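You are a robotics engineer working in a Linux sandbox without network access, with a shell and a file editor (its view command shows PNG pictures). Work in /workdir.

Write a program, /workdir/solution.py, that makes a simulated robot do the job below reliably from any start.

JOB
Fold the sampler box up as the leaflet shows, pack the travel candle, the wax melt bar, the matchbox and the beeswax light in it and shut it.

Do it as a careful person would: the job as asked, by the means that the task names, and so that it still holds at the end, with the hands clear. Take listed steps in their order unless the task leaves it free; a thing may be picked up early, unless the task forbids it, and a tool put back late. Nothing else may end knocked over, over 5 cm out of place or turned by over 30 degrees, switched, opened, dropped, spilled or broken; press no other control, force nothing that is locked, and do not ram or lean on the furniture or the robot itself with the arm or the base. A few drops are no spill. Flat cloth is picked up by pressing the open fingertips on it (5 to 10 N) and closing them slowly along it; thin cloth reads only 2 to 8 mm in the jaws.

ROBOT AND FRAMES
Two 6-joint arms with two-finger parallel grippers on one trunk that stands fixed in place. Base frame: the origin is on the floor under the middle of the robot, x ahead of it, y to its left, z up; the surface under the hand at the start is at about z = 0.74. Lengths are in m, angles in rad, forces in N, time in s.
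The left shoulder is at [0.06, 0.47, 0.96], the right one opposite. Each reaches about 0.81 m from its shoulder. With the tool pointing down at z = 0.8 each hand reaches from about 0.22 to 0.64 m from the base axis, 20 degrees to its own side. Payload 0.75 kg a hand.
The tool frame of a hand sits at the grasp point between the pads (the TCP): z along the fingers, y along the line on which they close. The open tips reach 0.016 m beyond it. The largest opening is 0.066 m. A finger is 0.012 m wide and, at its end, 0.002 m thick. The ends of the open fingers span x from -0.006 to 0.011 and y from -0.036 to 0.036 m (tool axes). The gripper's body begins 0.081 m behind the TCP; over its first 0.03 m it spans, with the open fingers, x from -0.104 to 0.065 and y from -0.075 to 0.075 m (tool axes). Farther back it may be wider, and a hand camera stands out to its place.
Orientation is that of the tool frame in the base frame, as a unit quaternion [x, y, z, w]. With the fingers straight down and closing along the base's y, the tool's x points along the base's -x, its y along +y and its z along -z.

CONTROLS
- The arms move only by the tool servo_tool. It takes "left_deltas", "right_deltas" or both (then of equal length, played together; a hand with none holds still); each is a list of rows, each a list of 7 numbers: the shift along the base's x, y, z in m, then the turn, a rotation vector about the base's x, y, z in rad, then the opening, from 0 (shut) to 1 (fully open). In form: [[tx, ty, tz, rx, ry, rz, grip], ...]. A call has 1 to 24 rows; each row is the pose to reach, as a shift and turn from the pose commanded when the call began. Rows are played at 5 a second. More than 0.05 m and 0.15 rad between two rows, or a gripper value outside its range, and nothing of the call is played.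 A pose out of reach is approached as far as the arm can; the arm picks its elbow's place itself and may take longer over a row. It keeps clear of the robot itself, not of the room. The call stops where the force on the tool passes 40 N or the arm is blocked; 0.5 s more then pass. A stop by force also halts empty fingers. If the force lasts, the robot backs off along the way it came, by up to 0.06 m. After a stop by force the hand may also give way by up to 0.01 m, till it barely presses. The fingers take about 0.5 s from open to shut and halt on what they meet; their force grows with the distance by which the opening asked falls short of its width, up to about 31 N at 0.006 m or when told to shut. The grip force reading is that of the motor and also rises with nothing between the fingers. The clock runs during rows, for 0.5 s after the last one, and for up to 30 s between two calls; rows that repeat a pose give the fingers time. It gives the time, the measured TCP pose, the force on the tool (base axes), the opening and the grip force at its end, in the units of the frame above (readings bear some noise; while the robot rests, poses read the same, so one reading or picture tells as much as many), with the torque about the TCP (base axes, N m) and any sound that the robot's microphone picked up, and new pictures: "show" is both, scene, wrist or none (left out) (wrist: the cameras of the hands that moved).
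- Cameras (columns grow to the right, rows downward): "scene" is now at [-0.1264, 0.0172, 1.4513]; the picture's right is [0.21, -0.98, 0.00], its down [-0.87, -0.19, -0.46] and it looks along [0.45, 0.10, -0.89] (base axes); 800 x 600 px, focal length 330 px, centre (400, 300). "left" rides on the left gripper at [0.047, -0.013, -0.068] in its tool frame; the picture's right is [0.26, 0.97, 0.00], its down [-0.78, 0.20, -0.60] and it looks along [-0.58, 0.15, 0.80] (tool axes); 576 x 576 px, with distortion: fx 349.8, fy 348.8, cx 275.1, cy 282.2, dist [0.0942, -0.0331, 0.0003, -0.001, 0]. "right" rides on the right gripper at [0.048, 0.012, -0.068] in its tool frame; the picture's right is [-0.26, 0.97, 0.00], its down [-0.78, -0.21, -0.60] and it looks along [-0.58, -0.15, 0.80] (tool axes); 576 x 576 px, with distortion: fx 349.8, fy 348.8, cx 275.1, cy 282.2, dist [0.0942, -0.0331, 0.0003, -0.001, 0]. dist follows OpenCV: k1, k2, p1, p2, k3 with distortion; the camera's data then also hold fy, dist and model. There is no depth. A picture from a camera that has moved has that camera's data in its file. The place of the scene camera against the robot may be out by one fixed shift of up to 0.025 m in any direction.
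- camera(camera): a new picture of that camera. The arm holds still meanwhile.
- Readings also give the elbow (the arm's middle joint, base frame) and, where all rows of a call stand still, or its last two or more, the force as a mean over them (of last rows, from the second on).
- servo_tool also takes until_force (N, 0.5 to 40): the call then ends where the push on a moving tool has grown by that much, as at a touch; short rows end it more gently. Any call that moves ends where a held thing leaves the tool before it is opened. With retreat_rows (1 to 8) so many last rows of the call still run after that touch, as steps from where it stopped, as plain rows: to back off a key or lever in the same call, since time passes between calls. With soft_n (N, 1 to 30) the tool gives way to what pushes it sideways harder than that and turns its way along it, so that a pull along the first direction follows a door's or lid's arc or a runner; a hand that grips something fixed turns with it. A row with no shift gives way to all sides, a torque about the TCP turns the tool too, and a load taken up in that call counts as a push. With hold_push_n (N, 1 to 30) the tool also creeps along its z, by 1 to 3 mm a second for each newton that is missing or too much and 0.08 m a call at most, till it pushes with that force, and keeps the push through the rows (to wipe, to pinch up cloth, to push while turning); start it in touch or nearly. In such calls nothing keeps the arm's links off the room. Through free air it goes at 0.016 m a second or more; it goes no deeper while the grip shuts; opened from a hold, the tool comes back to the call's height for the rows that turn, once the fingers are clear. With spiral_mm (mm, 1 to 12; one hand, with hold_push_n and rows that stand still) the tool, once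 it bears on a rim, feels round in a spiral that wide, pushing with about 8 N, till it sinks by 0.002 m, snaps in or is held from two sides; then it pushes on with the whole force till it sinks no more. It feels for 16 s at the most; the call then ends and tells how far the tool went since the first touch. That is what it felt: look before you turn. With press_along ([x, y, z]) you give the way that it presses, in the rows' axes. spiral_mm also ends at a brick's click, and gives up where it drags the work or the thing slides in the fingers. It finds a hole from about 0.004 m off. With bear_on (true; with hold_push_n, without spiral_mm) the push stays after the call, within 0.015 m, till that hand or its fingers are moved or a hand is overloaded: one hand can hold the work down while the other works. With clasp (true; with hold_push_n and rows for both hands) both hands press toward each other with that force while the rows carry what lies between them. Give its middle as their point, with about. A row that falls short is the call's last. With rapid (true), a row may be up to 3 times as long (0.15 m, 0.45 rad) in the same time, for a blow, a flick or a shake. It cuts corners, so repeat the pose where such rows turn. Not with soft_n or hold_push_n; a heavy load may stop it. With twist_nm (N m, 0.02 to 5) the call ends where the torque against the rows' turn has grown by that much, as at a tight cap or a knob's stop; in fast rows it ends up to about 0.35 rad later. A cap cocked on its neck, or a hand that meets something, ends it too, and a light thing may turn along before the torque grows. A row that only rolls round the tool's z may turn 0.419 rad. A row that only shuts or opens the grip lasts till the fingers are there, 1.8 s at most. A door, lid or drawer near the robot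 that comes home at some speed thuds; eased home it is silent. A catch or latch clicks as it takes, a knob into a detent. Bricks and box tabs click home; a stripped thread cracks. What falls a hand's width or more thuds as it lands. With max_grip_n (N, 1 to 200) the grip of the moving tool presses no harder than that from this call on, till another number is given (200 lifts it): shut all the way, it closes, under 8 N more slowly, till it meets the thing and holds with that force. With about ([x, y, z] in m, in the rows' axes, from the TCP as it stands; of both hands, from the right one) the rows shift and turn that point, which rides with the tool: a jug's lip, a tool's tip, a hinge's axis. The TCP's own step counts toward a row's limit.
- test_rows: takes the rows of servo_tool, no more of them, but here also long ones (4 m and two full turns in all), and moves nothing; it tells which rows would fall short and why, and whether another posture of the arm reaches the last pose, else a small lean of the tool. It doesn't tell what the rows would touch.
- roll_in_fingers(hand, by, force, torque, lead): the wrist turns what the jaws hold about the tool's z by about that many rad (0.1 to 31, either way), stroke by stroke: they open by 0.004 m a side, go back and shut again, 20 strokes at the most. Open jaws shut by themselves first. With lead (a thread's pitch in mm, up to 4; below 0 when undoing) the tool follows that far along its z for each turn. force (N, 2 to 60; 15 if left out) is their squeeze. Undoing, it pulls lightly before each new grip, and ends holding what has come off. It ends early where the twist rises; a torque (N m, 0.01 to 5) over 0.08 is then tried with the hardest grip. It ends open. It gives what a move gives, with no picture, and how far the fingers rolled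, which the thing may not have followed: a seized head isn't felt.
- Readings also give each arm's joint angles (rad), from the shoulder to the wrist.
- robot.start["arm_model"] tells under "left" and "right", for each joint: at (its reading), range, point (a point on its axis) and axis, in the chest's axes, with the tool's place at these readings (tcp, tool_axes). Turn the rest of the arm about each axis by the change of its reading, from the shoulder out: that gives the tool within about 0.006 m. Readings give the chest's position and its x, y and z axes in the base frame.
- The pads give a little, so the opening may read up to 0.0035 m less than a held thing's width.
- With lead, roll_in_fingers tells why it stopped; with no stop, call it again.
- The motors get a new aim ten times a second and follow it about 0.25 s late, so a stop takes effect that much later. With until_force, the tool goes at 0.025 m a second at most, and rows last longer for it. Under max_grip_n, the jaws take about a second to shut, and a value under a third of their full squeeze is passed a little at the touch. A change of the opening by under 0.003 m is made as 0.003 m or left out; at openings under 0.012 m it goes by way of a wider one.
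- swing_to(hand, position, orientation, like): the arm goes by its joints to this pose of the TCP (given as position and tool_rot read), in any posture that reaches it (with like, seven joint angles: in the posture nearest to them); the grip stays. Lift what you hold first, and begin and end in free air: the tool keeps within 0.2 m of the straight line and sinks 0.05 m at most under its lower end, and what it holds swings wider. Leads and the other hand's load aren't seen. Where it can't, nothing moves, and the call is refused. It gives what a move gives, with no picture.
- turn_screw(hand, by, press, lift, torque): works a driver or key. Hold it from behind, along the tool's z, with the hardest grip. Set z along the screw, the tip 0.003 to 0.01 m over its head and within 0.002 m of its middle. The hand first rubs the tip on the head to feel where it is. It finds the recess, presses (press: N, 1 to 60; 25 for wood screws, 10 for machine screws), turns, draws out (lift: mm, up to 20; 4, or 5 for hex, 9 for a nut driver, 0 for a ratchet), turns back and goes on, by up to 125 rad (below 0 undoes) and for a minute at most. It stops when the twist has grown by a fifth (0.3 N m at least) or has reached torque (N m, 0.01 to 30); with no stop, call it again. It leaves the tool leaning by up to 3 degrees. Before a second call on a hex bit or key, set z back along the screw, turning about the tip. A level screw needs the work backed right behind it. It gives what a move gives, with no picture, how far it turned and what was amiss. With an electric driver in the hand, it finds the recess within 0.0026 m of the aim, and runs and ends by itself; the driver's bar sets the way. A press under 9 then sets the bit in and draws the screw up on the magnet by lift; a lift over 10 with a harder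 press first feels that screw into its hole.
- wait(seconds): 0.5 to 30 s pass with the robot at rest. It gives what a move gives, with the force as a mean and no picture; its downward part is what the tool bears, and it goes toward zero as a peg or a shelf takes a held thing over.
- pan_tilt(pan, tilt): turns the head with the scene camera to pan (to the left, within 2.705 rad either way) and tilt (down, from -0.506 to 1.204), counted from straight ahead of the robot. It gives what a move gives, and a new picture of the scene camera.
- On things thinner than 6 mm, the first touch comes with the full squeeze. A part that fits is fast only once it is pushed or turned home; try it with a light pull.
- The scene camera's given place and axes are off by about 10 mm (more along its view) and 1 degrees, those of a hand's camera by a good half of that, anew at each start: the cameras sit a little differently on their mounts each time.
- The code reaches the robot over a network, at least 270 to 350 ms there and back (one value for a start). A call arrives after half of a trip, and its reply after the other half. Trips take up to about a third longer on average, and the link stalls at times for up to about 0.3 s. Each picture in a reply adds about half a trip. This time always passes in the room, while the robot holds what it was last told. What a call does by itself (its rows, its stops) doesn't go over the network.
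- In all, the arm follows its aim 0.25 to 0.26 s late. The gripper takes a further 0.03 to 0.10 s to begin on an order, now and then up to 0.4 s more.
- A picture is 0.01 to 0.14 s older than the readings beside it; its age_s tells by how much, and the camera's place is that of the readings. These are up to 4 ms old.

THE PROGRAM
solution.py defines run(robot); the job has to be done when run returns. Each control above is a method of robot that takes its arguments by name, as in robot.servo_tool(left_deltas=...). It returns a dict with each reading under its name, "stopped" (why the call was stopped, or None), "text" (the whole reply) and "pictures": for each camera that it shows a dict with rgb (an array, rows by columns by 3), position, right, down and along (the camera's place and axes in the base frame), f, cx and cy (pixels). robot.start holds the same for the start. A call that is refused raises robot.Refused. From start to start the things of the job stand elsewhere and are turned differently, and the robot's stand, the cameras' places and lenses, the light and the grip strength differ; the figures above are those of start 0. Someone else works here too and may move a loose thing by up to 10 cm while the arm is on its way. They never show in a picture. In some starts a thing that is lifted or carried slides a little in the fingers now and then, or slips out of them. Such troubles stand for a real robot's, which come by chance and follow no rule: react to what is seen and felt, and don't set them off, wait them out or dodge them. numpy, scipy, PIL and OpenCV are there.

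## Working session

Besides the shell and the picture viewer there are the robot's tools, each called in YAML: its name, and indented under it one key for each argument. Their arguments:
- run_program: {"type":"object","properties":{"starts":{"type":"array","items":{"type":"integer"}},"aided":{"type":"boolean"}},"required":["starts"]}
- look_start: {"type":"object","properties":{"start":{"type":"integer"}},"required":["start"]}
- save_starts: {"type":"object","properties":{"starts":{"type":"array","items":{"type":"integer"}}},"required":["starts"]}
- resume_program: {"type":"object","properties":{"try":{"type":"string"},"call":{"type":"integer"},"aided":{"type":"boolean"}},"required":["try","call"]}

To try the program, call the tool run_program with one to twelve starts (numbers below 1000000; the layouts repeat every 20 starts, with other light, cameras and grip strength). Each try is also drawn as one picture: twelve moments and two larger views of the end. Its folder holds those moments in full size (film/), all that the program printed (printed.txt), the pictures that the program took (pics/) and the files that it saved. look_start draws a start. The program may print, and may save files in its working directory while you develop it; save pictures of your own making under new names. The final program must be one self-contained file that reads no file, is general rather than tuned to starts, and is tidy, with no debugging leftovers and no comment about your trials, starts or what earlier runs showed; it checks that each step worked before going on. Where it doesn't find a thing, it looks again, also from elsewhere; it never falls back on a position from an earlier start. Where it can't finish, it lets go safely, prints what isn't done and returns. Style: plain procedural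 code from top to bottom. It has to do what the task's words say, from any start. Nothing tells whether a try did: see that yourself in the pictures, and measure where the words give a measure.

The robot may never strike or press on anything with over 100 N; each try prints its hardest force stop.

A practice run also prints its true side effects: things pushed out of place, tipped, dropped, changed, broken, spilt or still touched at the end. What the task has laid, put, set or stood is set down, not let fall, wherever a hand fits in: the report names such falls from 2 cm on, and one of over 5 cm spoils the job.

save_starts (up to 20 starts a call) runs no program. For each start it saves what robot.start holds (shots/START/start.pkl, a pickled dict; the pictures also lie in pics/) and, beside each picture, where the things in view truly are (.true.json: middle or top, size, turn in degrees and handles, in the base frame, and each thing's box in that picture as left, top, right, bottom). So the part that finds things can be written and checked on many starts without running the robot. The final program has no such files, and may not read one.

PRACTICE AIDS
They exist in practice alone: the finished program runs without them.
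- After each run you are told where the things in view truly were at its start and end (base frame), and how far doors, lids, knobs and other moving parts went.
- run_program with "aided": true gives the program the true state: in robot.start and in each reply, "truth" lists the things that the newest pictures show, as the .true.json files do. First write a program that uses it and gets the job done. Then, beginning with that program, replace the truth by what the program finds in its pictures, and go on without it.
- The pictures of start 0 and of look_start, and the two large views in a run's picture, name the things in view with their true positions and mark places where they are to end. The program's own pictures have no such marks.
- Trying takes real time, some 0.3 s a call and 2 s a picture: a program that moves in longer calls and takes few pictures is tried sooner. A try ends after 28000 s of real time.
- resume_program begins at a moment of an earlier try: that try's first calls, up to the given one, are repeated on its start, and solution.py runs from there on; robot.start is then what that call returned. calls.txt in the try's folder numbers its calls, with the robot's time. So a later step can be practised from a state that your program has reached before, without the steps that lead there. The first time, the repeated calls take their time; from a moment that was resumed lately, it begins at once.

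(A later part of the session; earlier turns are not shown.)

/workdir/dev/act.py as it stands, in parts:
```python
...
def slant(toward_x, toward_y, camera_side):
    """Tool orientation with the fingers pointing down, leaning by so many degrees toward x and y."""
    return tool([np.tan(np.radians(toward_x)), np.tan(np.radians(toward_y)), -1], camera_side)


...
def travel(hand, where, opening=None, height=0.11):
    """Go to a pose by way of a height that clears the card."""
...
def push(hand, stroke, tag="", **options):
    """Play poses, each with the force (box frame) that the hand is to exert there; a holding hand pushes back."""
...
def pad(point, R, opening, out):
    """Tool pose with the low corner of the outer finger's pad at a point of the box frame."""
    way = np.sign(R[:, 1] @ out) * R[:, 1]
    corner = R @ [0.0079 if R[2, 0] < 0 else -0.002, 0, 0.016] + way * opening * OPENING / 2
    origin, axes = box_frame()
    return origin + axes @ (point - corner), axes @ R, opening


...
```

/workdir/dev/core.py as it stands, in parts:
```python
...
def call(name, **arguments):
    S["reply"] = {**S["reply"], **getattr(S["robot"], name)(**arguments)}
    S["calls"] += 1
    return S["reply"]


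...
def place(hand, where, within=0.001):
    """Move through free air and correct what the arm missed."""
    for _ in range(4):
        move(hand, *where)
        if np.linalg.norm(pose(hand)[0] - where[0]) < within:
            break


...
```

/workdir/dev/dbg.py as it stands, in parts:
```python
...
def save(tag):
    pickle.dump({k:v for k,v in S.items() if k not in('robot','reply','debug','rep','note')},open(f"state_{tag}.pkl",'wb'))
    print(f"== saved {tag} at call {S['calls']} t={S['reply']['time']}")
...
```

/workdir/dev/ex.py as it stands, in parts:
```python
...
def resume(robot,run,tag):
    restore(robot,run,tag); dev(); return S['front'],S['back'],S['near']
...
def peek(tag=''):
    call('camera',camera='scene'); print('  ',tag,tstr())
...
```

```bash
cd /workdir; cat dev/vis.py; cat dev/ex.py; cat dev/dbg.py
```

```text
from core import *

# ---------------------------------------------------------------- cameras

def project(view, points):
    """Pixels of points, for a view with its position p and axes R."""
    local = (np.asarray(points, float) - view["p"]) @ view["R"]
    depth = np.maximum(local[..., 2], 1e-3)
    x, y = local[..., 0] / depth, local[..., 1] / depth
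    k1, k2, p1, p2, k3 = view["dist"]
    r2 = np.minimum(x * x + y * y, 1.8)
    gain = 1 + r2 * (k1 + r2 * (k2 + r2 * k3))
    x, y = x * gain + 2 * p1 * x * y + p2 * (r2 + 2 * x * x), y * gain + p1 * (r2 + 2 * y * y) + 2 * p2 * x * y
    return np.stack([x, y], -1) * view["focal"] + view["centre"]


def make_view(picture):
    rgb = cv2.GaussianBlur(picture["rgb"].astype(np.float32), (0, 0), 0.7)
    soft = cv2.GaussianBlur(rgb, (0, 0), 0.7)
    return dict(rgb=picture["rgb"], light=np.log(rgb.mean(2) + 12), grey=rgb.mean(2),
                warm=(soft[..., 0] - soft[..., 2]) / (soft[..., 0] + soft[..., 2] + 16),
                p=np.array(picture["position"], float), R=camera_axes(picture),
                focal=np.array([picture["f"], picture.get("fy", picture["f"])]), centre=np.array([picture["cx"], picture["cy"]]),
                dist=np.array(picture.get("dist", np.zeros(5)), float))


def sample(image, pixels, outside=0.0):
    return map_coordinates(image, [pixels[..., 1], pixels[..., 0]], order=1, cval=outside)


def normals(view, points, along, outward):
    """Pixels of edge points and the edges' outward normals in the picture."""
    pixels = project(view, points)
    tangent = project(view, points + 5e-4 * along) - pixels
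    normal = unit(np.c_[tangent[:, 1], -tangent[:, 0]] + 1e-9)
    away = project(view, points + 5e-4 * outward) - pixels
    return pixels, normal * np.where((normal * away).sum(1) < 0, -1.0, 1.0)[:, None]


def peak(score, offsets, reach):
    """Offset and height of each row's best peak, nearer ones preferred."""
    rows = np.arange(len(score))
    best = np.clip((score * np.exp(-(offsets / (1.3 * reach)) ** 2)).argmax(1), 2, len(offsets) - 3)
    height = score[rows, best]
    weight = np.stack([np.maximum(score[rows, best + k] - 0.5 * height, 0) for k in range(-2, 3)], 1) + 1e-9
    return offsets[best] + 0.5 * (weight @ np.arange(-2, 3)) / weight.sum(1), height


def finger_outline(width):
    """Points, directions and outward hints along the silhouette of both fingertips, in tool axes."""
    rows = []
    for sign in (1, -1):
        y = width * 500
        for a, b, n in (([7.9, y + 2.1, 16], [13.2, y + 11.95, -9], 14), ([7.9, y, 16], [-2, y, 16], 7),
                        ([-2, y, 16], [-10.3, y + 2.1, -9], 14)):
            a, b = np.array(a) * [1, sign, 1], np.array(b) * [1, sign, 1]
            for point in np.linspace(a, b, n + 2)[1:-1]:
                rows.append(np.r_[point / 1000, unit(b - a), unit(point - [3, sign * (y + 3), 4])])
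    rows = np.array(rows)
    return rows[:, :3], rows[:, 3:6], rows[:, 6:]


def fit_mount(view, width):
    """The camera's place on the hand, from the fingertips in its picture (view in tool axes)."""
    points, along, outward = finger_outline(width)

    def moved(x):
        return dict(view, p=view["p"] + x[3:], R=rot(x[:3]) @ view["R"])

    def contrast(pixels, normal, gap):
        inner, outer = sample(view["light"], pixels - gap * normal), sample(view["light"], pixels + gap * normal)
        return np.clip(outer - inner, -0.2, 0.6) * (inner < np.log(110))

    grid = np.stack(np.meshgrid(*[np.arange(-0.018, 0.0181, 0.0012)] * 3), -1).reshape(-1, 3)
    pixels, normal = normals(view, points, along, outward)
    votes = contrast(project(view, points[None, ::2] - grid[:, None]), normal[::2], 4).sum(1)
    x = np.r_[0, 0, 0, grid[votes.argmax()]]
    for reach in (6, 4, 3, 2):
        pixels, normal = normals(moved(x), points, along, outward)
        offsets = np.arange(-reach - 1, reach + 1.1, 0.5)
        line = pixels[:, None] + normal[:, None] * offsets[:, None]
        offset, height = peak(sample(view["grey"], line + normal[:, None]) - sample(view["grey"], line - normal[:, None]), offsets, reach)
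        found, good = pixels + normal * offset[:, None], height > 8
        result = least_squares(lambda x: np.r_[((project(moved(x), points) - found) * normal).sum(1)[good], x[:3] / 0.015],
                               x, loss="soft_l1", f_scale=0.5, x_scale=0.01)
        x = result.x
    agree = (np.abs(result.fun[:-3]) < 0.7).sum() / len(points)
    return (moved(x)["p"], moved(x)["R"]), agree


def block(near, far):
    """Points along the edges of a block between two rectangles, each given as x from, x to, y from, y to and z in mm."""
    ends = [[(x0, y0, z), (x1, y0, z), (x1, y1, z), (x0, y1, z)] for x0, x1, y0, y1, z in (near, far)]
    return np.linspace(*np.array(ends) / 1000, 10).reshape(-1, 3)


FINGER = [block((-2, 7.9, 0, 2.1, 16), (-26, 22, 5, 28, -50)), block((-24, 24, 4, 25, -44), (-30, 30, 4, 25, -56)),
          block((-30, 30, 4, 25, -56), (-22, 22, 3, 24, -81))]
PALM = [block((-26, 26, -76, 76, -81), (-26, 26, -76, 76, -108)), block((-48, 28, -28, 28, -92), (-48, 28, -28, 28, -200)),
        block((26, 65, -24, 24, -76), (26, 65, -24, 24, -102)), block((-130, -48, -22, 22, -100), (-130, -48, -22, 22, -148))]


def arm_parts(hand, fingers_only=False):
    """Convex pieces that cover an arm, as points in the base frame."""
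    q, half = joints(hand), S["reply"][hand + "_width"] / 2
    p, R = true_pose(hand, q)
    parts = [(points + [0, half, 0]) * [1, s, 1] for points in FINGER for s in (1, -1)]
    parts = [p + points @ R.T for points in parts + ([] if fingers_only else PALM)]
    shoulder, elbow, wrist = forward(hand, q)[2][[1, 2, 4]]
    cube = block((-40, 40, -40, 40, -40), (-40, 40, -40, 40, 40))
    return parts + ([] if fingers_only else [np.vstack([cube + a, cube + b]) for a, b in ((shoulder, elbow), (elbow, wrist))])


def hand_view(hand, fresh=True):
    """A picture of a hand's camera, placed by the calibrated mount and pose."""
    if fresh:
        call("camera", camera=hand)
    view = make_view(S["reply"]["pictures"][hand])
    given_p, given_R = S["given"][hand]
    if hand not in S["mount"]:
        mount, agree = fit_mount(dict(view, p=given_p, R=given_R), S["reply"][hand + "_width"])
        if agree < 0.8:
            raise Failed(f"the {hand} camera does not show the fingertips clearly")
        S["mount"][hand] = mount
    R = view["R"] @ given_R.T
    p, R = view["p"] - R @ given_p + S["shift"][hand], S["twist"][hand] @ R
    view.update(p=p + R @ S["mount"][hand][0], R=R @ S["mount"][hand][1], tcp=p)
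    return view


# ---------------------------------------------------------------- the box

# The box frame lies on the table under the middle of the bottom: y points to the lid, z up.
CARD = 0.0028
SIDE_X, WALL_Y, EAR_Y, WALL_TOP, LID_Y, FLAP_Y, WING_X = 0.0864, 0.0815, 0.0782, 0.1308, 0.1306, 0.2835, 0.0821
SIDE_HEIGHT, WALL_WIDTH = 0.0496, 0.0068


def make_panels():
    """Each panel's parent, hinge point, hinge axis and outline in the flat blank (parents first)."""
    def mirrored(half):
        return half + [(-x, y) for x, y in half[::-1]]

    panels = {
        "bottom": (None, (0, 0), (1, 0), mirrored([(86.4, -81.5), (86.4, 81.5)])),
        "front": ("bottom", (0, -81.5), (-1, 0), mirrored([(88.2, -130.8), (88.2, -85.5), (86.4, -81.5)])),
        "top": ("front", (0, -130.8), (-1, 0), mirrored([(86, -137.6), (88.2, -130.8)])),
        "inner": ("top", (0, -137.6), (-1, 0), mirrored([(30.1, -185.8), (32.1, -188.8), (63.3, -188.8), (65.3, -185.8),
                                                       (81.2, -185.8), (84.2, -137.6)])),
        "back": ("bottom", (0, 81.5), (1, 0), mirrored([(86.7, 81.5), (86.7, 130.6)])),
        "lid": ("back", (0, 130.6), (1, 0), mirrored([(82.1, 130.6), (82.1, 283.5)])),
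        "flap": ("lid", (0, 283.5), (1, 0), mirrored([(77.8, 283.5), (65.7, 324.9)])),
    }
    for s in (1, -1):
        for name, parent, point, axis, outline in (
                ("side", "bottom", (86.4, 0), (0, -s), [(86.4, -78.2), (136, -78.2), (136, 78.2), (86.4, 78.2)]),
                ("front ear", ("side", s), (0, -78.2), (-1, 0), [(90.1, -139.4), (123.9, -139.4), (134.1, -119.4), (134.1, -78.2), (90.1, -78.2)]),
                ("back ear", ("side", s), (0, 78.2), (1, 0), [(90.1, 78.2), (134.1, 78.2), (134.1, 114.6), (124, 134.5), (90.1, 134.5)]),
                ("wing", "lid", (82.1, 0), (0, -s), [(82.1, 136), (90, 138.2), (96, 141.9), (106.8, 152.7), (115.8, 166.9), (123.3, 182.2),
                                                     (123.3, 261.3), (82.1, 277.8)])):
            panels[name, s] = (parent, (s * point[0], point[1]), axis, [(s * x, y) for x, y in outline][::s])
    return {name: dict(parent=parent, point=np.r_[np.array(point) / 1000, CARD / 2], axis=np.r_[axis, 0.0], outline=np.array(outline) / 1000)
            for name, (parent, point, axis, outline) in panels.items()}


PANELS = make_panels()
NAMES = list(PANELS)


def make_edges():
    """Points along all panel edges: panel, the panel whose hinge the edge is (or -1), place, direction."""
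    slots = [np.array([(s * 29.3, -78.2), (s * 29.3, -73.6), (s * 66.1, -73.6), (s * 66.1, -78.2)][::s]) / 1000 for s in (1, -1)]
    rows = []
    for index, name in enumerate(NAMES):
        hinges = [k for k, other in enumerate(NAMES) if k and (other == name or PANELS[other]["parent"] == name)]
        for outline in [PANELS[name]["outline"]] + (slots if name == "bottom" else []):
            for a, b in zip(outline, np.roll(outline, -1, 0)):
                n = max(1, int(np.linalg.norm(b - a) / 0.003))
                for k in range(n):
                    point = a + (b - a) * (k + 0.5) / n
                    on = [h for h in hinges if abs(np.cross(PANELS[NAMES[h]]["axis"], np.r_[point, 0] - PANELS[NAMES[h]]["point"])[2]) < 2e-4]
                    rows.append((index, on[0] if on else -1, *point, CARD / 2, *unit(b - a), 0))
    rows = np.array(rows)
    return rows[:, 0].astype(int), rows[:, 1].astype(int), rows[:, 2:5], rows[:, 5:8]


EDGES = make_edges()


def box_frame():
    x, y, yaw = S["box"]
    return np.array([x, y, TABLE]), rot([0, 0, yaw])


def fold(angles):
    """Rotation and shift of every panel from the flat blank into the base frame."""
    origin, axes = box_frame()
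    frames = {None: (axes, origin)}
    for name, panel in PANELS.items():
        R, t = frames[panel["parent"]]
        step = rot(panel["axis"] * np.radians(angles.get(name, 0.0)))
        frames[name] = (R @ step, t + R @ (panel["point"] - step @ panel["point"]))
    return np.array([frames[name][0] for name in NAMES]), np.array([frames[name][1] for name in NAMES])


def hidden(eye, points, own, frames):
    """Which points lie behind another panel."""
    covered = np.zeros(len(points), bool)
    for index, name in enumerate(NAMES):
        a, b = (eye - frames[1][index]) @ frames[0][index], (points - frames[1][index]) @ frames[0][index]
        face = CARD if a[2] > CARD / 2 else 0.0
        k = (face - a[2]) / (b[:, 2] - a[2] + 1e-12)
        hit = a[:2] + k[:, None] * (b[:, :2] - a[:2])
        outline = cv2.convexHull(PANELS[name]["outline"].astype(np.float32))[:, 0]
        sides = unit(np.roll(outline, -1, 0) - outline)
        depth = (sides[:, 0] * (hit[:, 1:] - outline[:, 1]) - sides[:, 1] * (hit[:, :1] - outline[:, 0])).min(1)
        covered |= (own != index) & (k > 0) & (np.abs(b[:, 2] - face) > 0.001) & (k < 1) & (depth > -0.001)
    return covered


def visible_edges(view, angles):
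    """The edges that a view should show: panel, place on the flat blank, pixel, normal, and whether a dark cut face lies beside."""
    panel, hinge, flat, along = EDGES
    frames = fold(angles)
    R, t = frames[0][panel], frames[1][panel]
    outward = np.cross(along, UP)
    sight = np.einsum("nij,ni->nj", R, view["p"] - t) - flat
    face = np.sign(sight[:, 2])
    bend = np.where(hinge < 0, 0.0, np.array([angles.get(name, 0.0) for name in NAMES])[hinge])
    inset = np.where(face > 0, np.tan(np.radians(np.clip(bend, 0, 110)) / 2), 0) * CARD / 2
    flat = flat + UP * (face * CARD / 2)[:, None] - outward * inset[:, None]
    points = np.einsum("nij,nj->ni", R, flat) + t
    pixels, normal = normals(view, points, np.einsum("nij,nj->ni", R, along), np.einsum("nij,nj->ni", R, outward))
    distance = np.linalg.norm(sight, axis=1)
    cut = (hinge < 0) & ((sight * outward).sum(1) / distance ** 2 * CARD * view["focal"][0] > 0.8)
    size = np.array(view["grey"].shape[::-1])
    keep = ((hinge < 0) | (bend > 25)) & (np.abs(sight[:, 2]) > 0.1 * distance) & np.all((pixels > 4) & (pixels < size - 5), 1)
    keep &= ((points - view["p"]) @ view["R"][:, 2] > 0.02) & ~hidden(view["p"], points, panel, frames)
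    return panel[keep], flat[keep], pixels[keep], normal[keep], cut[keep], hinge[keep] >= 0


def edge_score(view, pixels, normal, cut, gap=1.0):
    """How much the picture looks like the end of a card face at these pixels."""
    inner, outer = pixels - gap * normal, pixels + gap * normal
    step = sample(view["light"], inner, 4.5) - sample(view["light"], outer, 4.5)
    warm = sample(view["warm"], pixels - (gap + 1) * normal)
    score = np.where(cut, step, np.abs(step)) + 3 * np.maximum(warm - sample(view["warm"], outer + normal), 0)
    return score * (warm > view["card"]) * (sample(view["arm"], outer, 1.0) < 0.5)


def mark_arms(view, own=None):
    """Note where the robot covers the picture, and how warm the card's colour is at least."""
    mask = np.zeros(view["grey"].shape, np.uint8)
    for hand in HANDS:
        for points in arm_parts(hand, hand == own):
            depth = (points - view["p"]) @ view["R"][:, 2]
            if (depth > 0.006).sum() > 2:
                outline = cv2.convexHull(np.clip(project(view, points[depth > 0.006]), -9000, 9000).astype(np.int32))
                cv2.fillConvexPoly(mask, outline, 1)
                margin = 4 if hand == own else 3 + 0.008 * view["focal"][0] / max(depth.mean(), 0.08)
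                cv2.polylines(mask, [outline], True, 1, int(2 * margin))
    view["arm"] = mask.astype(np.float32)
    warm = view["warm"][(mask == 0) & (view["grey"] > 50)]
    view["card"] = 0.35 * np.percentile(warm, 90) + 0.65 * min(0.03, np.percentile(warm, 10)) if len(warm) else 0.1


def corrected(view, x):
    """A view turned about its tool and shifted."""
    pivot, R = view.get("tcp", view["p"]), rot(x[:3])
    return dict(view, p=pivot + x[3:6] + R @ (view["p"] - pivot), R=R @ view["R"])


def fit_box(view, known, free, start, slack, reaches, ignore=()):
    """Fit the view's pose and some hinge angles to the card's edges.

    Returns the correction of the view (turn about the tool, shift), the angles and the share of edges found."""
    prior = np.r_[0.01, 0.01, 0.01 + 3 * slack[1], slack[1], slack[1], slack[0], [10.0] * len(free)]

    def unpack(x):
        return corrected(view, x), {**known, **{name: known.get(name, 0.0) + change for name, change in zip(free, x[6:])}}

    x = np.r_[start[:6], np.zeros(len(free))]
    for reach in reaches:
        panel, flat, pixels, normal, cut, crease = visible_edges(*unpack(x))
        if len(panel) < 12:
            return x, dict(known), 0.0, {}
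        offsets = np.arange(-reach - 1, reach + 1.1, 0.5)
        score = edge_score(view, pixels[:, None] + normal[:, None] * offsets[:, None], normal[:, None], cut[:, None])
        offset, height = peak(score, offsets, reach)
        found = pixels + normal * offset[:, None]
        weight = np.clip((height - 0.05) / 0.15, 0, 1) * np.where(crease, 0.4, 1.0) * ~np.isin(panel, ignore)

        def misfit(x):
            moved, angles = unpack(x)
            R, t = fold(angles)
            return ((project(moved, np.einsum("nij,nj->ni", R[panel], flat) + t[panel]) - found) * normal).sum(1)

        for _ in range(4):
            error = misfit(x)
            jac = np.stack([(misfit(x + d) - error) / 0.01 for d in np.diag(prior) * 0.01], 1)
            w = weight / (1 + (error / (0.3 * reach)) ** 2) / (0.6 * reach) ** 2
            x = x - prior * np.linalg.solve(jac.T @ (jac * w[:, None]) + np.eye(len(x)), jac.T @ (w * error) + x / prior)
    clear = (sample(view["arm"], pixels) < 0.5) & ~crease & ~np.isin(panel, ignore)
    hit = clear & (weight > 0) & (np.abs(misfit(x)) < 1.2)
    seen = {name: (int(hit[panel == k].sum()), int(clear[panel == k].sum())) for k, name in enumerate(NAMES)}
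    view["fit"] = (pixels, hit, clear)
    return x, unpack(x)[1], hit.sum() / max(clear.sum(), 20), seen


def family(names):
    """Indices of these panels and of all that hang on them."""
    found = []
    for index, name in enumerate(NAMES):
        if name in names or (index and NAMES.index(PANELS[name]["parent"]) in found):
            found.append(index)
    return found


def scan_angle(view, angles, name, low, high):
    """The angle of one hinge that explains the picture best."""
    members, tried, votes = family([name]), np.arange(low, high + 0.1, 2.0), []
    for angle in tried:
        panel, _, pixels, normal, cut, crease = visible_edges(view, {**angles, name: angle})
        use = np.isin(panel, members) & ~crease & (sample(view["arm"], pixels) < 0.5)
        line = pixels[use, None] + normal[use, None] * np.arange(-2.0, 2.1)[:, None]
        score = edge_score(view, line, normal[use, None], cut[use, None]).max(1, initial=0)
        votes.append((np.clip((score - 0.05) / 0.15, 0, 1) - 0.35).sum())
    return tried[np.argmax(votes)]


def look(hand, unknown=None, free=(), fresh=True, first=False, still=False):
    """Look at the box with a hand's camera and correct the box's place, its angles and the hand's pose.

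    Unknown gives the range to search for hinges that may stand anywhere; free names those that are roughly known."""
    view, unknown = hand_view(hand, fresh), unknown or {}
    mark_arms(view, hand)
    slack, reaches = ((0.015, 0.015), (30, 22, 15, 10, 6, 4, 3, 2)) if first else ((0.004, 0.01), (24, 16, 10, 6, 4, 3, 2))
    x, angles, share, seen = fit_box(view, S["angles"], (), np.zeros(6), slack, reaches, family(unknown))
    for name, (low, high) in unknown.items():
        angles[name] = scan_angle(corrected(view, x), angles, name, low, high)
    free = list(unknown) + list(free)
    if free:
        x, angles, share, seen = fit_box(view, angles, free, x, slack, (8, 5, 3, 2))
    S["debug"](hand, view, x, angles, share, seen, free)
    if share < 0.4:
        return None
    S["angles"] = angles
    twist, move_by = x[:3].copy(), x[3:6].copy()
    if not (first or still):
        centre = S["box"][:2] - view["tcp"][:2] - move_by[:2]
        S["box"] = np.r_[view["tcp"][:2] + rot([0, 0, -twist[2]])[:2, :2] @ centre, S["box"][2] - twist[2]]
        twist[2], move_by[:2] = 0, 0
    S["shift"][hand] = S["shift"][hand] + move_by
    S["twist"][hand] = rot(twist) @ S["twist"][hand]
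    return seen
from dbg import *
from act import *
def W(p): o,B=box_frame(); return o+B@np.asarray(p,float)
def V(*a): return np.array(a,float)/1000
def note(tag,*a):
    if tag=='dwelt' and tag not in S.get('quiet',()): call('camera',camera='scene')
    if tag not in S.get('quiet',()): print(f"#{S['calls']} {tag}",*a,tstr() if tag not in('down','squeezed') else '')
def dev(): S.update(debug=debug,rep=rep,note=note,show='wrist')
def setup(robot):
    begin(robot); dev(); S['angles']={}; S['box']=true_box(); S['miss']={}
    yaw=S['box'][2]
    S['front']='left' if np.cos(yaw)<0 else 'right'; S['back']='right' if S['front']=='left' else 'left'; S['near']=1 if np.cos(yaw)<0 else -1
    f,b=S['front'],S['back']
    drive({f:[p+(1,) for p in between(goal(f),at(V(0,-190,145),slant(0,0,-Y)))],b:[p+(1,) for p in between(goal(b),at(V(0,200,145),slant(0,0,Y)))]})
    call('pan_tilt',pan=0.0,tilt=1.0)
    look(f,first=True); look(b,first=True)
    return f,b,S['near']
def resume(robot,run,tag):
    restore(robot,run,tag); dev(); return S['front'],S['back'],S['near']
def park(*hands,z=130):
    for h in hands: travel(h,at(V(0,220*own(h),z),slant(0,-10*own(h),Y*own(h))),1)
def own(h): return 1 if h==S['back'] else -1
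def peek(tag=''):
    call('camera',camera='scene'); print('  ',tag,tstr())
def sync():
    call('camera',camera='scene'); S['angles'].update({**S.get('shown',{}),**true_angles()})
def guarded(fn):
    import traceback
    def run(robot):
        try: fn(robot)
        except Exception as e: print('ERR',repr(e),[f'{t.name}:{t.lineno}' for t in traceback.extract_tb(e.__traceback__)][1:6])
        save('z')
    return run
def cheat_move(h,name,to):
    call('camera',camera='scene'); t=truth()[name]; c=np.array(t['centre']); R=slant(0,0,[-1,0,0]) if 0 else box_frame()[1]@slant(0,-10*own(h),Y*own(h))
    travel(h,(c+[0,0,0.05],R),1); place(h,(np.r_[c[:2],TABLE+0.021],R),0.002); set_grip(h,0,5); anchor(h,S['side'][h])
    travel(h,(np.r_[to,TABLE+0.022],R),None,0.06); set_grip(h,1,4); shift(h,[0,0,0.06])
def tlook(h,**k):
    call('camera',camera='scene'); A=true_angles(); call('camera',camera=h); A.update(true_angles()); S['angles'].update(A)
    return look(h,fresh=False,**k)
import pickle, os, glob, copy
from vis import *
def short(n): return n if isinstance(n,str) else n[0].replace('front ','f').replace('back ','b')+('+' if n[1]>0 else '-')
TRUE={'front':'front wall','top':'wall top','inner':'inner wall','back':'back wall','lid':'lid','flap':'lid flap'}
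for s,w in ((1,'right'),(-1,'left')):
    TRUE.update({('side',s):w+' side',('front ear',s):w+' front ear',('back ear',s):w+' back ear',('wing',s):w+' lid wing'})
def fm(v,n=1): return '('+' '.join(f'{a:.{n}f}' for a in v)+')'
def truth():
    return {x['name'].replace('sampler box ',''):x for x in S['reply'].get('truth',[])}
def true_angles():
    t=truth(); return {k:t[v]['now'] for k,v in TRUE.items() if v in t}
def true_box():
    t=truth().get('sampler box')
    return t and np.r_[t['centre'][:2],np.radians(t['yaw'])]
def tstr():
    t=truth()
    if not t: return ''
    b=t.get('sampler box',dict(centre=[0,0,0.741],yaw=0,tilt=0))
    return 'TRUE '+' '.join(f'{short(k)}={v:.0f}' for k,v in true_angles().items() if abs(v)>1.5 and (k not in S.get('shown',{}) or abs(S['shown'][k]-v)>1.5))+(S.setdefault('shown',{}).update(true_angles()) or '')+f" box={fm(np.array(b['centre'])*1000-[0,0,741],0)} {b['yaw']:.0f}"+(f" tilt={b['tilt']}" if b['tilt'] else '')
def debug(hand,view,x,angles,share,seen,free):
    print(f"#{S['calls']} look {hand[0]} {share:.2f} rot={fm(np.degrees(x[:3]))} d={fm(x[3:6]*1000)}",
          ' '.join(f'{short(k)}={angles[k]:.0f}{list(seen.get(k,()))}' for k in free),tstr())
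    im=(255*(view['rgb'][:,:,::-1]/255.)**0.8).astype(np.uint8).copy()
    cv2.drawContours(im,cv2.findContours(view['arm'].astype(np.uint8),cv2.RETR_LIST,cv2.CHAIN_APPROX_NONE)[0],-1,(255,0,255),1)
    if 'fit' in view:
        for u,h,c in zip(*view['fit']): cv2.circle(im,tuple(u.round().astype(int)),1,(0,200,0) if h else (0,0,255) if c else (255,128,0),-1)
    cv2.imwrite(f"fit{S['calls']:03d}{hand[0]}.jpg",im)
    keep={k:v for k,v in view.items() if k in('rgb','p','R','focal','centre','dist','tcp')}; keep['arm']=view['arm'].astype(np.uint8); keep['card']=view['card']
    os.makedirs('views',exist_ok=True)
    pickle.dump((keep,dict(S['angles']),S['box'].copy(),free,true_angles(),true_box()),open(f"views/{S['calls']:03d}{hand[0]}.pkl",'wb'))
def inbox(p):
    o,B=box_frame(); return fm((p-o)@B*1000)
def rep(h,tag=''):
    if tag in S.get("quiet",()) or (h in S['holding'] and not S.get('loud')): return
    r=S['reply']; p,R=pose(h); g=goal(h)
    tip=p+R@S.get('off',{}).get(h,[0.003,0,0.016])
    print(f"#{S['calls']} {tag} {h[0]} tip={inbox(tip)} miss={fm(S['miss'].get(h,np.zeros(3))@box_frame()[1]*1000)} F={fm(np.array(r[h+'_contact_force'])@box_frame()[1],0)} w={r[h+'_width']*1000:.1f}",
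          [l for l in r['text'].split('\n') if not l.startswith(('left_','right_','chest','head','time')) and 'joints allow' not in l and not l.startswith('stop')] or '', tstr() if h not in S['holding'] and S.get('show') else '')
def save(tag):
    pickle.dump({k:v for k,v in S.items() if k not in('robot','reply','debug','rep','note')},open(f"state_{tag}.pkl",'wb'))
    print(f"== saved {tag} at call {S['calls']} t={S['reply']['time']}")
def restore(robot,run,tag):
    S.update(pickle.load(open(glob.glob(f'/workdir/runs/{run}*')[0]+f'/state_{tag}.pkl','rb')))
    S.update(robot=robot,reply=robot.start,debug=debug); S.setdefault('holding',{})
```

```bash
cd /workdir; cat dev/clear.py; cat dev/t16.py; cat dev/mont.py; cat dev/last.sh; ls runs | tail -5; ls runs/055*; cat runs/055*/printed.txt
```

```text
"""dev only: clearances and dry runs"""
from act import *
import core,vis,act,pickle
from scipy.spatial import cKDTree
def _hull(A,B,n=14):
    A,B=np.array(A,float),np.array(B,float); out=[]
    for k in np.linspace(0,1,n):
        Q=A+(B-A)*k
        for a,b in zip(Q,np.roll(Q,-1,0)): out+=list(np.linspace(a,b,max(2,int(np.linalg.norm(b-a)/6)+1)))
    return np.array(out)
def _box(x0,x1,y0,y1,z0,z1):
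    g=[np.linspace(a,b,int(abs(b-a)/7)+2) for a,b in((x0,x1),(y0,y1),(z0,z1))]
    P=np.stack(np.meshgrid(*g,indexing='ij'),-1); m=np.ones(P.shape[:3],bool); m[1:-1,1:-1,1:-1]=False; return P[m]
_rect=lambda x0,x1,y0,y1,z:[(x0,y0,z),(x1,y0,z),(x1,y1,z),(x0,y1,z)]
FINGER=np.vstack([_hull(_rect(-2,7.9,0,2.1,16),_rect(-29,28,4,24,-56),19),_hull(_rect(-29,28,4,24,-56),_rect(-22,22,3,23,-81),5)])
BODY={'rail':_box(-26,26,-76,76,-108,-81),'plate':_box(-44,-26,-30,30,-110,-92),'motor':_box(-48,14,-20,20,-146,-108),
 'cam':np.vstack([_box(40,65,-24,24,-102,-76),_box(26,45,-18,18,-100,-90)]),
 'd405':np.vstack([_hull([(-72,-22,-122),(-72,22,-122),(-88,22,-148),(-88,-22,-148)],[(-112,-22,-100),(-112,22,-100),(-130,22,-128),(-130,-22,-128)],8),_box(-75,-48,-20,20,-146,-122)]),
 'wrist':_box(-28,28,-28,28,-200,-146)}
def cloud(hand,q,grip):
    p,R=true_pose(hand,q); pts=forward(hand,q)[2]; w=grip*OPENING*500
    parts={'finger':np.vstack([(FINGER+[0,w,0])*[1,s,1] for s in(1,-1)]),**BODY}
    out={k:p+v/1000@R.T for k,v in parts.items()}
    a=unit(pts[2]-pts[4]); u=unit(np.cross(a,UP)); v=np.cross(a,u)
    out['forearm']=np.array([pts[4]+a*t+0.033*(u*np.cos(k)+v*np.sin(k)) for t in np.arange(0,0.2,0.015) for k in np.arange(0,6.28,0.5)])
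    return out
def panel_dist(P,angles):
    R,t=fold(angles); best=(9,None)
    for i,n in enumerate(NAMES):
        L=(P-t[i])@R[i]; o=cv2.convexHull(PANELS[n]['outline'].astype(np.float32))[:,0]; sd=unit(np.roll(o,-1,0)-o)
        d=-(sd[:,0]*(L[:,1:2]-o[:,1])-sd[:,1]*(L[:,:1]-o[:,0])).min(1); z=np.abs(L[:,2]-CARD/2)-CARD/2
        dist=np.where((d>0)|(z>0),np.hypot(np.maximum(d,0),np.maximum(z,0)),np.maximum(d,z)).min()
        if dist<best[0]: best=(dist,n)
    return best
def clearance(qs,grips,angles):
    C={h:cloud(h,qs[h],grips[h]) for h in HANDS}; out={}
    lab={h:np.array([k for k,v in C[h].items() for _ in v]) for h in HANDS}; A,B=[np.vstack(list(C[h].values())) for h in HANDS]
    d,i=cKDTree(B).query(A,distance_upper_bound=0.06); k=d.argmin()
    out['hands']=(min(d[k],0.06),f"{lab['left'][k]}/{lab['right'][min(i[k],len(B)-1)]}")
    for h in HANDS:
        body=np.vstack([v for k,v in C[h].items() if k!='finger']); l=lab[h][len(C[h]['finger']):]; k=body[:,2].argmin()
        out['table '+h[0]]=(body[k,2]-TABLE,l[k]); low=body[body[:,2]<TABLE+0.26]
        if len(low): out['card '+h[0]]=panel_dist(low[::2],angles)
    return out
class Rb: pass
LOG=[]
def dry(start=2,box=(0.36,0.04,180),check=True):
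    r=Rb(); r.start=pickle.load(open(f'/workdir/shots/{start}/start.pkl','rb')); begin(r)
    S.update(angles={},box=np.r_[box[:2],np.radians(box[2])],rep=lambda *a:None,note=lambda *a:None,miss={},check=check); LOG.clear()
    n=1 if np.cos(S['box'][2])<0 else -1
    S.update(near=n,front=HANDS[n<0],back=HANDS[n>0])
    return S['front'],S['back'],n
def fake_drive(paths,touch=False,show=None,**o):
    rows=schedule(paths)
    for k,row in enumerate(rows):
        for h,st in row.items():
            S['command'][h],S['goal'][h],S['side'][h],S['grip'][h]=st
            q=S['goal'][h]; pts=forward(h,q)[2]; p,R=forward(h,q)[:2]
            LOG.append({'pitch '+h[0]:(abs(q[4]),''),'reach '+h[0]:(0.608-np.linalg.norm(pts[4]-pts[1]),''),'railx '+h[0]:(min((p+R@[0,y,-0.095])[0] for y in(-0.076,0.076)),'')})
        if S['check'] and (k%2==0 or k==len(rows)-1): LOG.append(clearance(S['goal'],S['grip'],S['angles']))
    return True
def patch():
    for m in (core,vis,act):
        m.drive=fake_drive; m.joints=lambda h:S['goal'][h] if h in S['goal'] else np.array(S['reply'][h+'_joint angles'])[JOINTS]; m.look=lambda *a,**k:{}; m.pose=goal
def summary(tag=''):
    worst={}
    for e in LOG:
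        for k,v in e.items():
            if k not in worst or v[0]<worst[k][0]: worst[k]=v
    LOG.clear(); lim={'railx':0.21,'hands':0.03,'table':0.035,'card ':0.02,'pitch':0.45,'reach':0.03}
    print(tag,'|',' '.join(f"{k}={v[0]*(57.3 if k[0]=='p' else 1000):.0f}{'('+str(v[1])+')' if v[1] else ''}" for k,v in sorted(worst.items()) if v[0]<lim[k[:5]]))
def V(*a): return np.array(a,float)/1000
def home(f,b):
    c=S['check']; S['check']=False
    fake_drive({f:between(goal(f),at(V(0,-190,145),slant(0,0,-Y))),b:between(goal(b),at(V(0,200,145),slant(0,0,Y)))}); LOG.clear(); S['check']=c
def record(hand,fn):
    """Joint states that a function takes a hand through."""
    out=[]; old=act.drive
    def d(paths,**o):
        for row in schedule(paths):
            for h,st in row.items():
                S['command'][h],S['goal'][h],S['side'][h],S['grip'][h]=st
                if h==hand: out.append((st[1],st[3]))
        return True
    for m in (core,vis,act): m.drive=d
    try: fn()
    finally:
        for m in (core,vis,act): m.drive=old
    return out
def margins(hand,states):
    r=min(0.608-np.linalg.norm(forward(hand,q)[2][4]-forward(hand,q)[2][1]) for q,g in states)
    low=[cloud(hand,q,g) for q,g in states[::2]]
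    return f"reach={r*1000:.0f} pitch={min(abs(q[4]) for q,g in states)*57.3:.0f} railx={min(c['rail'][:,0].min() for c in low)*1000:.0f} wristx={min(forward(hand,q)[2][4][0] for q,g in states)*1000:.0f} table={min(np.vstack([v for k,v in c.items() if k!='finger'])[:,2].min() for c in low)*1000-740:.0f}"
def tree_of(hand,states): return cKDTree(np.vstack([np.vstack(list(cloud(hand,q,g).values()))[::2] for q,g in states[::2]+states[-1:]]))
def best_holder(hand,tree,xs,ys,heads,tilts,angles_list=(),top=3,cost=lambda *a:0,opening=1,z=2.8):
    out=[]; q0=S['goal'][hand]
    for x in xs:
        for y in ys:
            for hd in heads:
                for t in tilts:
                    where=at(V(x,y,z),lean(hd,t),opening); q,short=solve(hand,q0,*where); q,short=solve(hand,q,*where)
                    if short>0.001: continue
                    pts=forward(hand,q)[2]; reach=0.608-np.linalg.norm(pts[4]-pts[1])
                    if reach<0.018 or abs(q[4])<0.3: continue
                    P=np.vstack(list(cloud(hand,q,opening).values()))[::2]; d=min(0.04,tree.query(P,distance_upper_bound=0.04)[0].min())
                    out.append([d*1000-cost(x,y,hd,t),d*1000,reach*1000,abs(q[4])*57.3,x,y,hd,t,P])
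    out.sort(key=lambda r:-r[0]); k=0
    for r in out[:40]:
        P=r[-1]; P=P[P[:,2]>TABLE+0.012]; c=min([panel_dist(P,a)[0] for a in angles_list]+[0.04])
        if c<0.006: continue
        print('    holder',r[4:8],f'clear={r[1]:.0f} reach={r[2]:.0f} pitch={r[3]:.0f} card={c*1000:.0f}'); k+=1
        if k==top: break
def own(h): return 1 if h==S['back'] else -1
def park(*hands,z=130):
    for h in hands: act.travel(h,at(V(0,220*own(h),z),slant(0,-10*own(h),Y*own(h))),1)
def T(tag,fn):
    keep={k:dict(S[k]) for k in('goal','command','side','grip')}
    try: fn(); summary(tag)
    except Failed as e: print(tag,e); LOG.clear(); S.update(keep)
import sys; sys.path.insert(0,'/workdir/dev')
import clear; from clear import *
clear.patch(); from act import *; import act
act.call=lambda *a,**k:None
for start in (2,1):
 for e0 in (-20,-45):
  for box,which in (((0.415,0.075),'front'),((0.415,-0.02),'back'),((0.415,-0.035),'back'),((0.384,0.0),'back'),((0.384,0.0),'front')):
    m=1 if start==2 else -1
    f,b,n=dry(start,(box[0],box[1]*m,180 if m>0 else 0),check=False); home(f,b); park(f,b); LOG.clear()
    S['angles']={('side',n):88,('side',-n):88,**{(e+' ear',s):e0 for e in('front','back') for s in(1,-1)}}
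    h=f if which=='front' else b
    for s in (n,-n):
        T(f'{start} {e0} {box} {which} {"near" if s==n else "far"}',lambda:swing_ear(h,(which+' ear',s),130))
import sys,glob,cv2,numpy as np
# usage: mont.py rundir(or 'last') cols scale names...
d=sys.argv[1]
if d=='last': d=sorted(glob.glob('/workdir/runs/*'))[-1]
elif not d.startswith('/'): d=glob.glob('/workdir/runs/'+d+'*')[0]
cols=int(sys.argv[2]); sc=float(sys.argv[3]); names=sys.argv[4:]
fs=[]
for n in names:
    if n.startswith('last'):
        fs+=sorted(glob.glob(d+'/pics/*.png'))[-int(n[4:]):]
    else: fs+=sorted(glob.glob(d+'/pics/'+n+'*.png')) or sorted(glob.glob(d+'/'+n+'*.png')) or sorted(glob.glob(d+'/'+n+'*.jpg'))
ims=[]
for f in fs:
    im=cv2.imread(f)
    if im.shape[:2]==(600,800): im=im[100:484,208:592]
    im=cv2.resize(im,(576,576),interpolation=cv2.INTER_CUBIC)
    im=(255*(im/255.)**0.75).astype(np.uint8)
    im=cv2.resize(im,None,fx=sc,fy=sc,interpolation=cv2.INTER_AREA if sc<1 else cv2.INTER_CUBIC)
    cv2.putText(im,f.split('/')[-1][:-4],(4,16),0,0.55,(0,255,255),2); ims.append(im)
while len(ims)%cols: ims.append(ims[0]*0)
cv2.imwrite('/workdir/pics/m.png',np.vstack([np.hstack(ims[r:r+cols]) for r in range(0,len(ims),cols)]))
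cat $(ls -d /workdir/runs/* | tail -1)/printed.txt | cut -c1-${1:-200}
051_start2
052_start2
053_start2
054_start2
055_start2
calls.txt
film
film.png
pics
printed.txt
solution.py
state_b.pkl
state_z.pkl
#432 raised l tip=(4.3 -67.7 60.6) miss=(-2.7 -6.6 -2.6) F=(3 -8 1) w=66.0  TRUE front=69 fear+=87 fear-=87 box=(419 -30 0) 177
#433 roll l tip=(4.2 -65.2 30.7) miss=(-0.8 0.8 3.9) F=(3 -4 4) w=32.3  TRUE front=89 top=5 inner=127 fear+=90 fear-=90 box=(419 -30 0) 177
#434 pinch l tip=(3.9 -69.1 24.5) miss=(-4.7 6.7 15.5) F=(-2 4 14) w=22.1  TRUE front=90 top=20 inner=131 box=(419 -30 0) 177
#435 pinch l tip=(5.5 -74.2 13.8) miss=(-6.2 9.4 17.0) F=(-5 10 7) w=11.9  TRUE top=51 inner=124 box=(419 -30 0) 177
stopped: stopped in row 1 (left hand): the held thing left the tool; the commanded pose is now the measured one
#436 pinch l tip=(10.2 -75.4 3.8) miss=(-6.2 9.4 17.0) F=(4 -4 -1) w=10.9  TRUE top=56 inner=121 box=(419 -29 0) 177
#437 pinch l tip=(9.7 -76.3 2.2) miss=(-4.1 11.9 13.9) F=(-7 12 17) w=8.8  TRUE top=59 box=(419 -29 0) 177
== saved b at call 437 t=995.1
   rolled TRUE  box=(419 -29 0) 177
   waited TRUE  box=(419 -29 0) 177
 0.571, -1.695]
right_elbow: [0.2511, -0.318, 1.1441]
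chest position: [-0.0002, -0.0, 0.9598]
chest axes: [[1.0, 0.0, 0.0004], [0.0, 1.0, 0.0001], [-0.0004, -0.0001, 1.0]]
head pan, tilt: [0.0, 1.002]
#441 hard l tip=(9.8 -76.5 1.8) miss=(-4.0 11.7 13.5) F=(-6 10 17) w=8.2  TRUE  box=(419 -29 0) 177
   waited TRUE  box=(419 -29 0) 177
 0.572, -1.695]
right_elbow: [0.2522, -0.318, 1.1441]
chest position: [-0.0003, -0.0, 0.9598]
chest axes: [[1.0, 0.0, 0.0004], [0.0, 1.0, 0.0001], [-0.0004, -0.0001, 1.0]]
head pan, tilt: [0.0, 1.002]
   released TRUE front=52 top=32 inner=87 box=(418 -29 0) 177
== saved z at call 445 t=1011.6
```

View /workdir/start0/pics/000_scene.png

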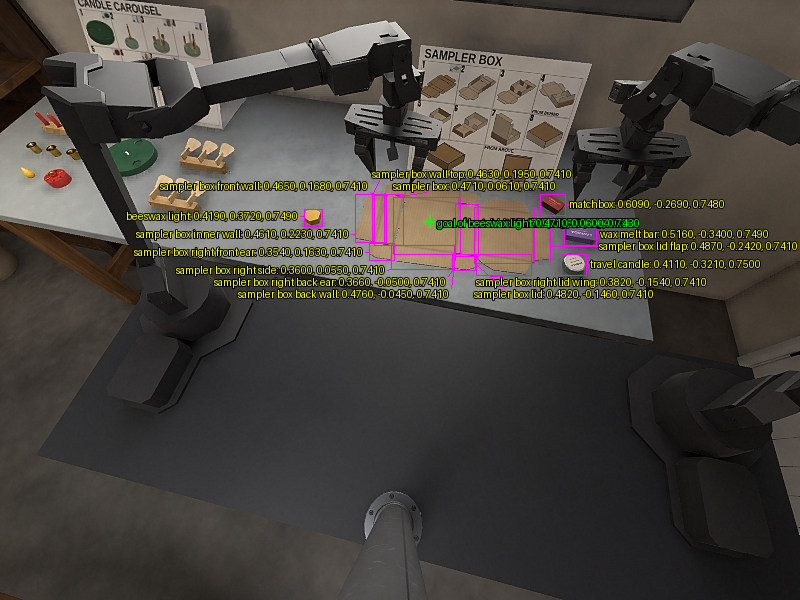

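```bash
cd /workdir; cat > solution.py <<'EOF'
import sys; sys.path.insert(0,'/workdir/dev')
from ex import *
@guarded
def run(robot):
    f,b,n=resume(robot,'055','z'); S['quiet']=('down','in')
    side=n*X
    def astride(lean_by, width, y, z):
        return pad(np.array([0, y, z]) / 1000, slant(0, lean_by, side), width / 1000 / OPENING, -Y)
    S['angles'].update(front=52,top=32,inner=87)
    travel(f,astride(55,65,-135,16)[:2],1)
    place(f,astride(55,65,-110,14)[:2],0.002)
    push(f,[(astride(55,65,y,14),k*Y) for y,k in((-100,0),(-92,2),(-86,4),(-83,6))],'raised')
    for w in (45,39,36,33,30):
        push(f,[(astride(55,w,-83,14),6*Y-(45-w)*0.6*UP)]*3,f'w{w}',max_grip_n=200); peek()
    r=call('wait',seconds=4); print(r['text'][:300])
    save('b')
    push(f,[(astride(55,w,-83,14),3*Y) for w in (35,45,55,65)]+[(astride(55,65,y,14),0*Y) for y in(-95,-110,-130)],'off'); peek()
EOF
```

```text
(no output)
```

resume_program:
  try: "055_start2"
  call: 445
  aided: true

```text
start 2: the program ran to its end; ended at 1042 s after 17 calls; force stops 0; side effects: sampler is still touched; picture: runs/056_start2/film.png
truly, at the start (base frame, m): sampler box middle [0.409, 0.002, 0.741], turned -174.0 degrees; travel candle middle [0.472, -0.392, 0.75], turned -117.0 degrees; sampler box inside top [0.409, 0.0, 0.743], turned -174.0 degrees; wax melt bar middle [0.298, -0.356, 0.749], turned -61.0 degrees; matchbox middle [0.671, -0.171, 0.748], turned 128.0 degrees; beeswax light middle [0.515, 0.232, 0.749], turned 166.0 degrees; sampler box right side middle [0.299, -0.009, 0.741], turned to 0.0 degrees (shut 90.0, open 0.0); sampler box front wall middle [0.398, 0.108, 0.741], turned to -0.0 degrees (shut 90.0, open 0.0); sampler box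 right front ear middle [0.288, 0.098, 0.741], turned to -0.0 degrees (shut 90.0, open 0.0); sampler box right lid wing middle [0.33, -0.218, 0.741], turned to 0.0 degrees (shut 90.0, open 0.0); sampler box wall top middle [0.396, 0.135, 0.741], turned to -0.0 degrees (shut 90.0, open 0.0); sampler box lid middle [0.43, -0.204, 0.741], turned to 0.0 degrees (shut 90.0, open 0.0); sampler box inner wall middle [0.393, 0.163, 0.741], turned to 0.0 degrees (shut 90.0, open 0.0); sampler box right back ear middle [0.31, -0.114, 0.741], turned to 0.0 degrees (shut 90.0, open 0.0); sampler box back wall middle [0.42, -0.104, 0.741], turned to -0.0 degrees (shut 90.0, open 0.0); sampler box lid flap middle [0.44, -0.3, 0.741], turned to 0.0 degrees (shut 90.0, open 0.0)
truly, at the end (base frame, m): sampler box middle [0.417, -0.027, 0.741], turned 177.0 degrees; travel candle middle [0.472, -0.392, 0.75], turned -117.0 degrees; sampler box inside top [0.417, -0.029, 0.743], turned 177.0 degrees; wax melt bar middle [0.362, -0.439, 0.749], turned -83.0 degrees; matchbox middle [0.671, -0.171, 0.748], turned 128.0 degrees; beeswax light middle [0.419, 0.42, 0.749], turned 166.0 degrees; sampler box wall top middle [0.422, 0.085, 0.784], turned to 30.8 degrees (shut 90.0, open 0.0); sampler box inner wall middle [0.421, 0.061, 0.791], turned to 87.2 degrees (shut 90.0, open 0.0); sampler box front wall middle [0.421, 0.069, 0.761], turned to 51.8 degrees (shut 90.0, open 0.0); sampler box back wall middle [0.412, -0.134, 0.742], turned to 0.2 degrees (shut 90.0, open 0.0); sampler box left back ear middle [0.474, -0.119, 0.766], turned to 68.4 degrees (shut 90.0, open 0.0); sampler box right back ear middle [0.352, -0.112, 0.766], turned to 71.0 degrees (shut 90.0, open 0.0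); sampler box right front ear middle [0.363, 0.055, 0.766], turned to 86.8 degrees (shut 90.0, open 0.0); sampler box left front ear middle [0.478, 0.05, 0.766], turned to 86.8 degrees (shut 90.0, open 0.0); sampler box left side middle [0.503, -0.032, 0.766], turned to 89.4 degrees (shut 90.0, open 0.0); sampler box right side middle [0.33, -0.023, 0.766], turned to 89.3 degrees (shut 90.0, open 0.0)
truly, parts that move: sampler box right side turns from 90 (shut) to 0 (open) degrees: 0 at the start, 0 to 89.4 on the way, 89.3 at the end; sampler box front wall turns from 90 (shut) to 0 (open) degrees: -0 at the start, -0 to 90.7 on the way, 51.8 at the end; sampler box right front ear turns from 90 (shut) to 0 (open) degrees: -0 at the start, -0 to 90 on the way, 86.8 at the end; sampler box right lid wing turns from 90 (shut) to 0 (open) degrees: 0 at the start, 0 to 0 on the way, 0 at the end; sampler box wall top turns from 90 (shut) to 0 (open) degrees: -0 at the start, -0 to 60.2 on the way, 30.8 at the end; sampler box lid turns from 90 (shut) to 0 (open) degrees: 0 at the start, 0 to 0 on the way, 0 at the end; sampler box inner wall turns from 90 (shut) to 0 (open) degrees: 0 at the start, 0 to 130.7 on the way, 87.2 at the end; sampler box right back ear turns from 90 (shut) to 0 (open) degrees: 0 at the start, 0 to 71.1 on the way, 71 at the end
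#449 raised l tip=(3.7 -58.7 44.3) miss=(-9.3 -8.7 -2.6) F=(7 -15 6) w=66.0  TRUE front=90 box=(418 -29 0) 177
#450 w45 l tip=(3.2 -63.9 36.1) miss=(-9.6 -8.2 -2.6) F=(-4 -5 2) w=45.6  TRUE  box=(419 -30 0) 177
    TRUE  box=(419 -30 0) 177
#452 w39 l tip=(7.7 -67.3 27.2) miss=(-9.0 -6.0 -0.2) F=(-3 -1 4) w=37.7  TRUE front=83 top=34 inner=98 box=(418 -30 0) 177
    TRUE  box=(418 -29 0) 177
#454 w36 l tip=(8.3 -67.6 26.4) miss=(-10.4 -3.7 4.4) F=(-3 -1 8) w=37.1  TRUE inner=101 box=(418 -29 0) 177
    TRUE  box=(418 -29 0) 177
#456 w33 l tip=(9.1 -68.2 25.9) miss=(-11.7 -1.5 9.3) F=(-7 2 12) w=35.7  TRUE top=30 inner=109 box=(418 -28 0) 177
    TRUE  box=(417 -28 0) 177
#458 w30 l tip=(9.2 -68.4 25.9) miss=(-13.6 1.0 14.6) F=(-8 5 14) w=35.4  TRUE  box=(417 -28 0) 177
    TRUE  box=(417 -28 0) 177
time: 1038.7
left_position: [0.4165, 0.0572, 0.7775]
left_tool_rot: [0.031, 0.89, -0.455, -0.025]
left_contact_force: [6.8, -2.9, 14.4]
left_mean force: [6.29, -3.52, 14.19]
left_moment: [0.75, 0.15, 0.09]
left_width: 0.0354
left_finger_force: 27.1
left_joint angles: [0.595, 0.803, 0.0, 1.648, 1.471
== saved b at call 460 t=1038.7
#461 off l tip=(4.4 -111.5 40.4) miss=(-0.5 -0.2 -0.2) F=(-5 3 -4) w=65.3  TRUE front=52 inner=87 fear+=87 fear-=87 box=(417 -27 0) 177
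    TRUE  box=(417 -27 0) 177
== saved z at call 462 t=1041.2
```

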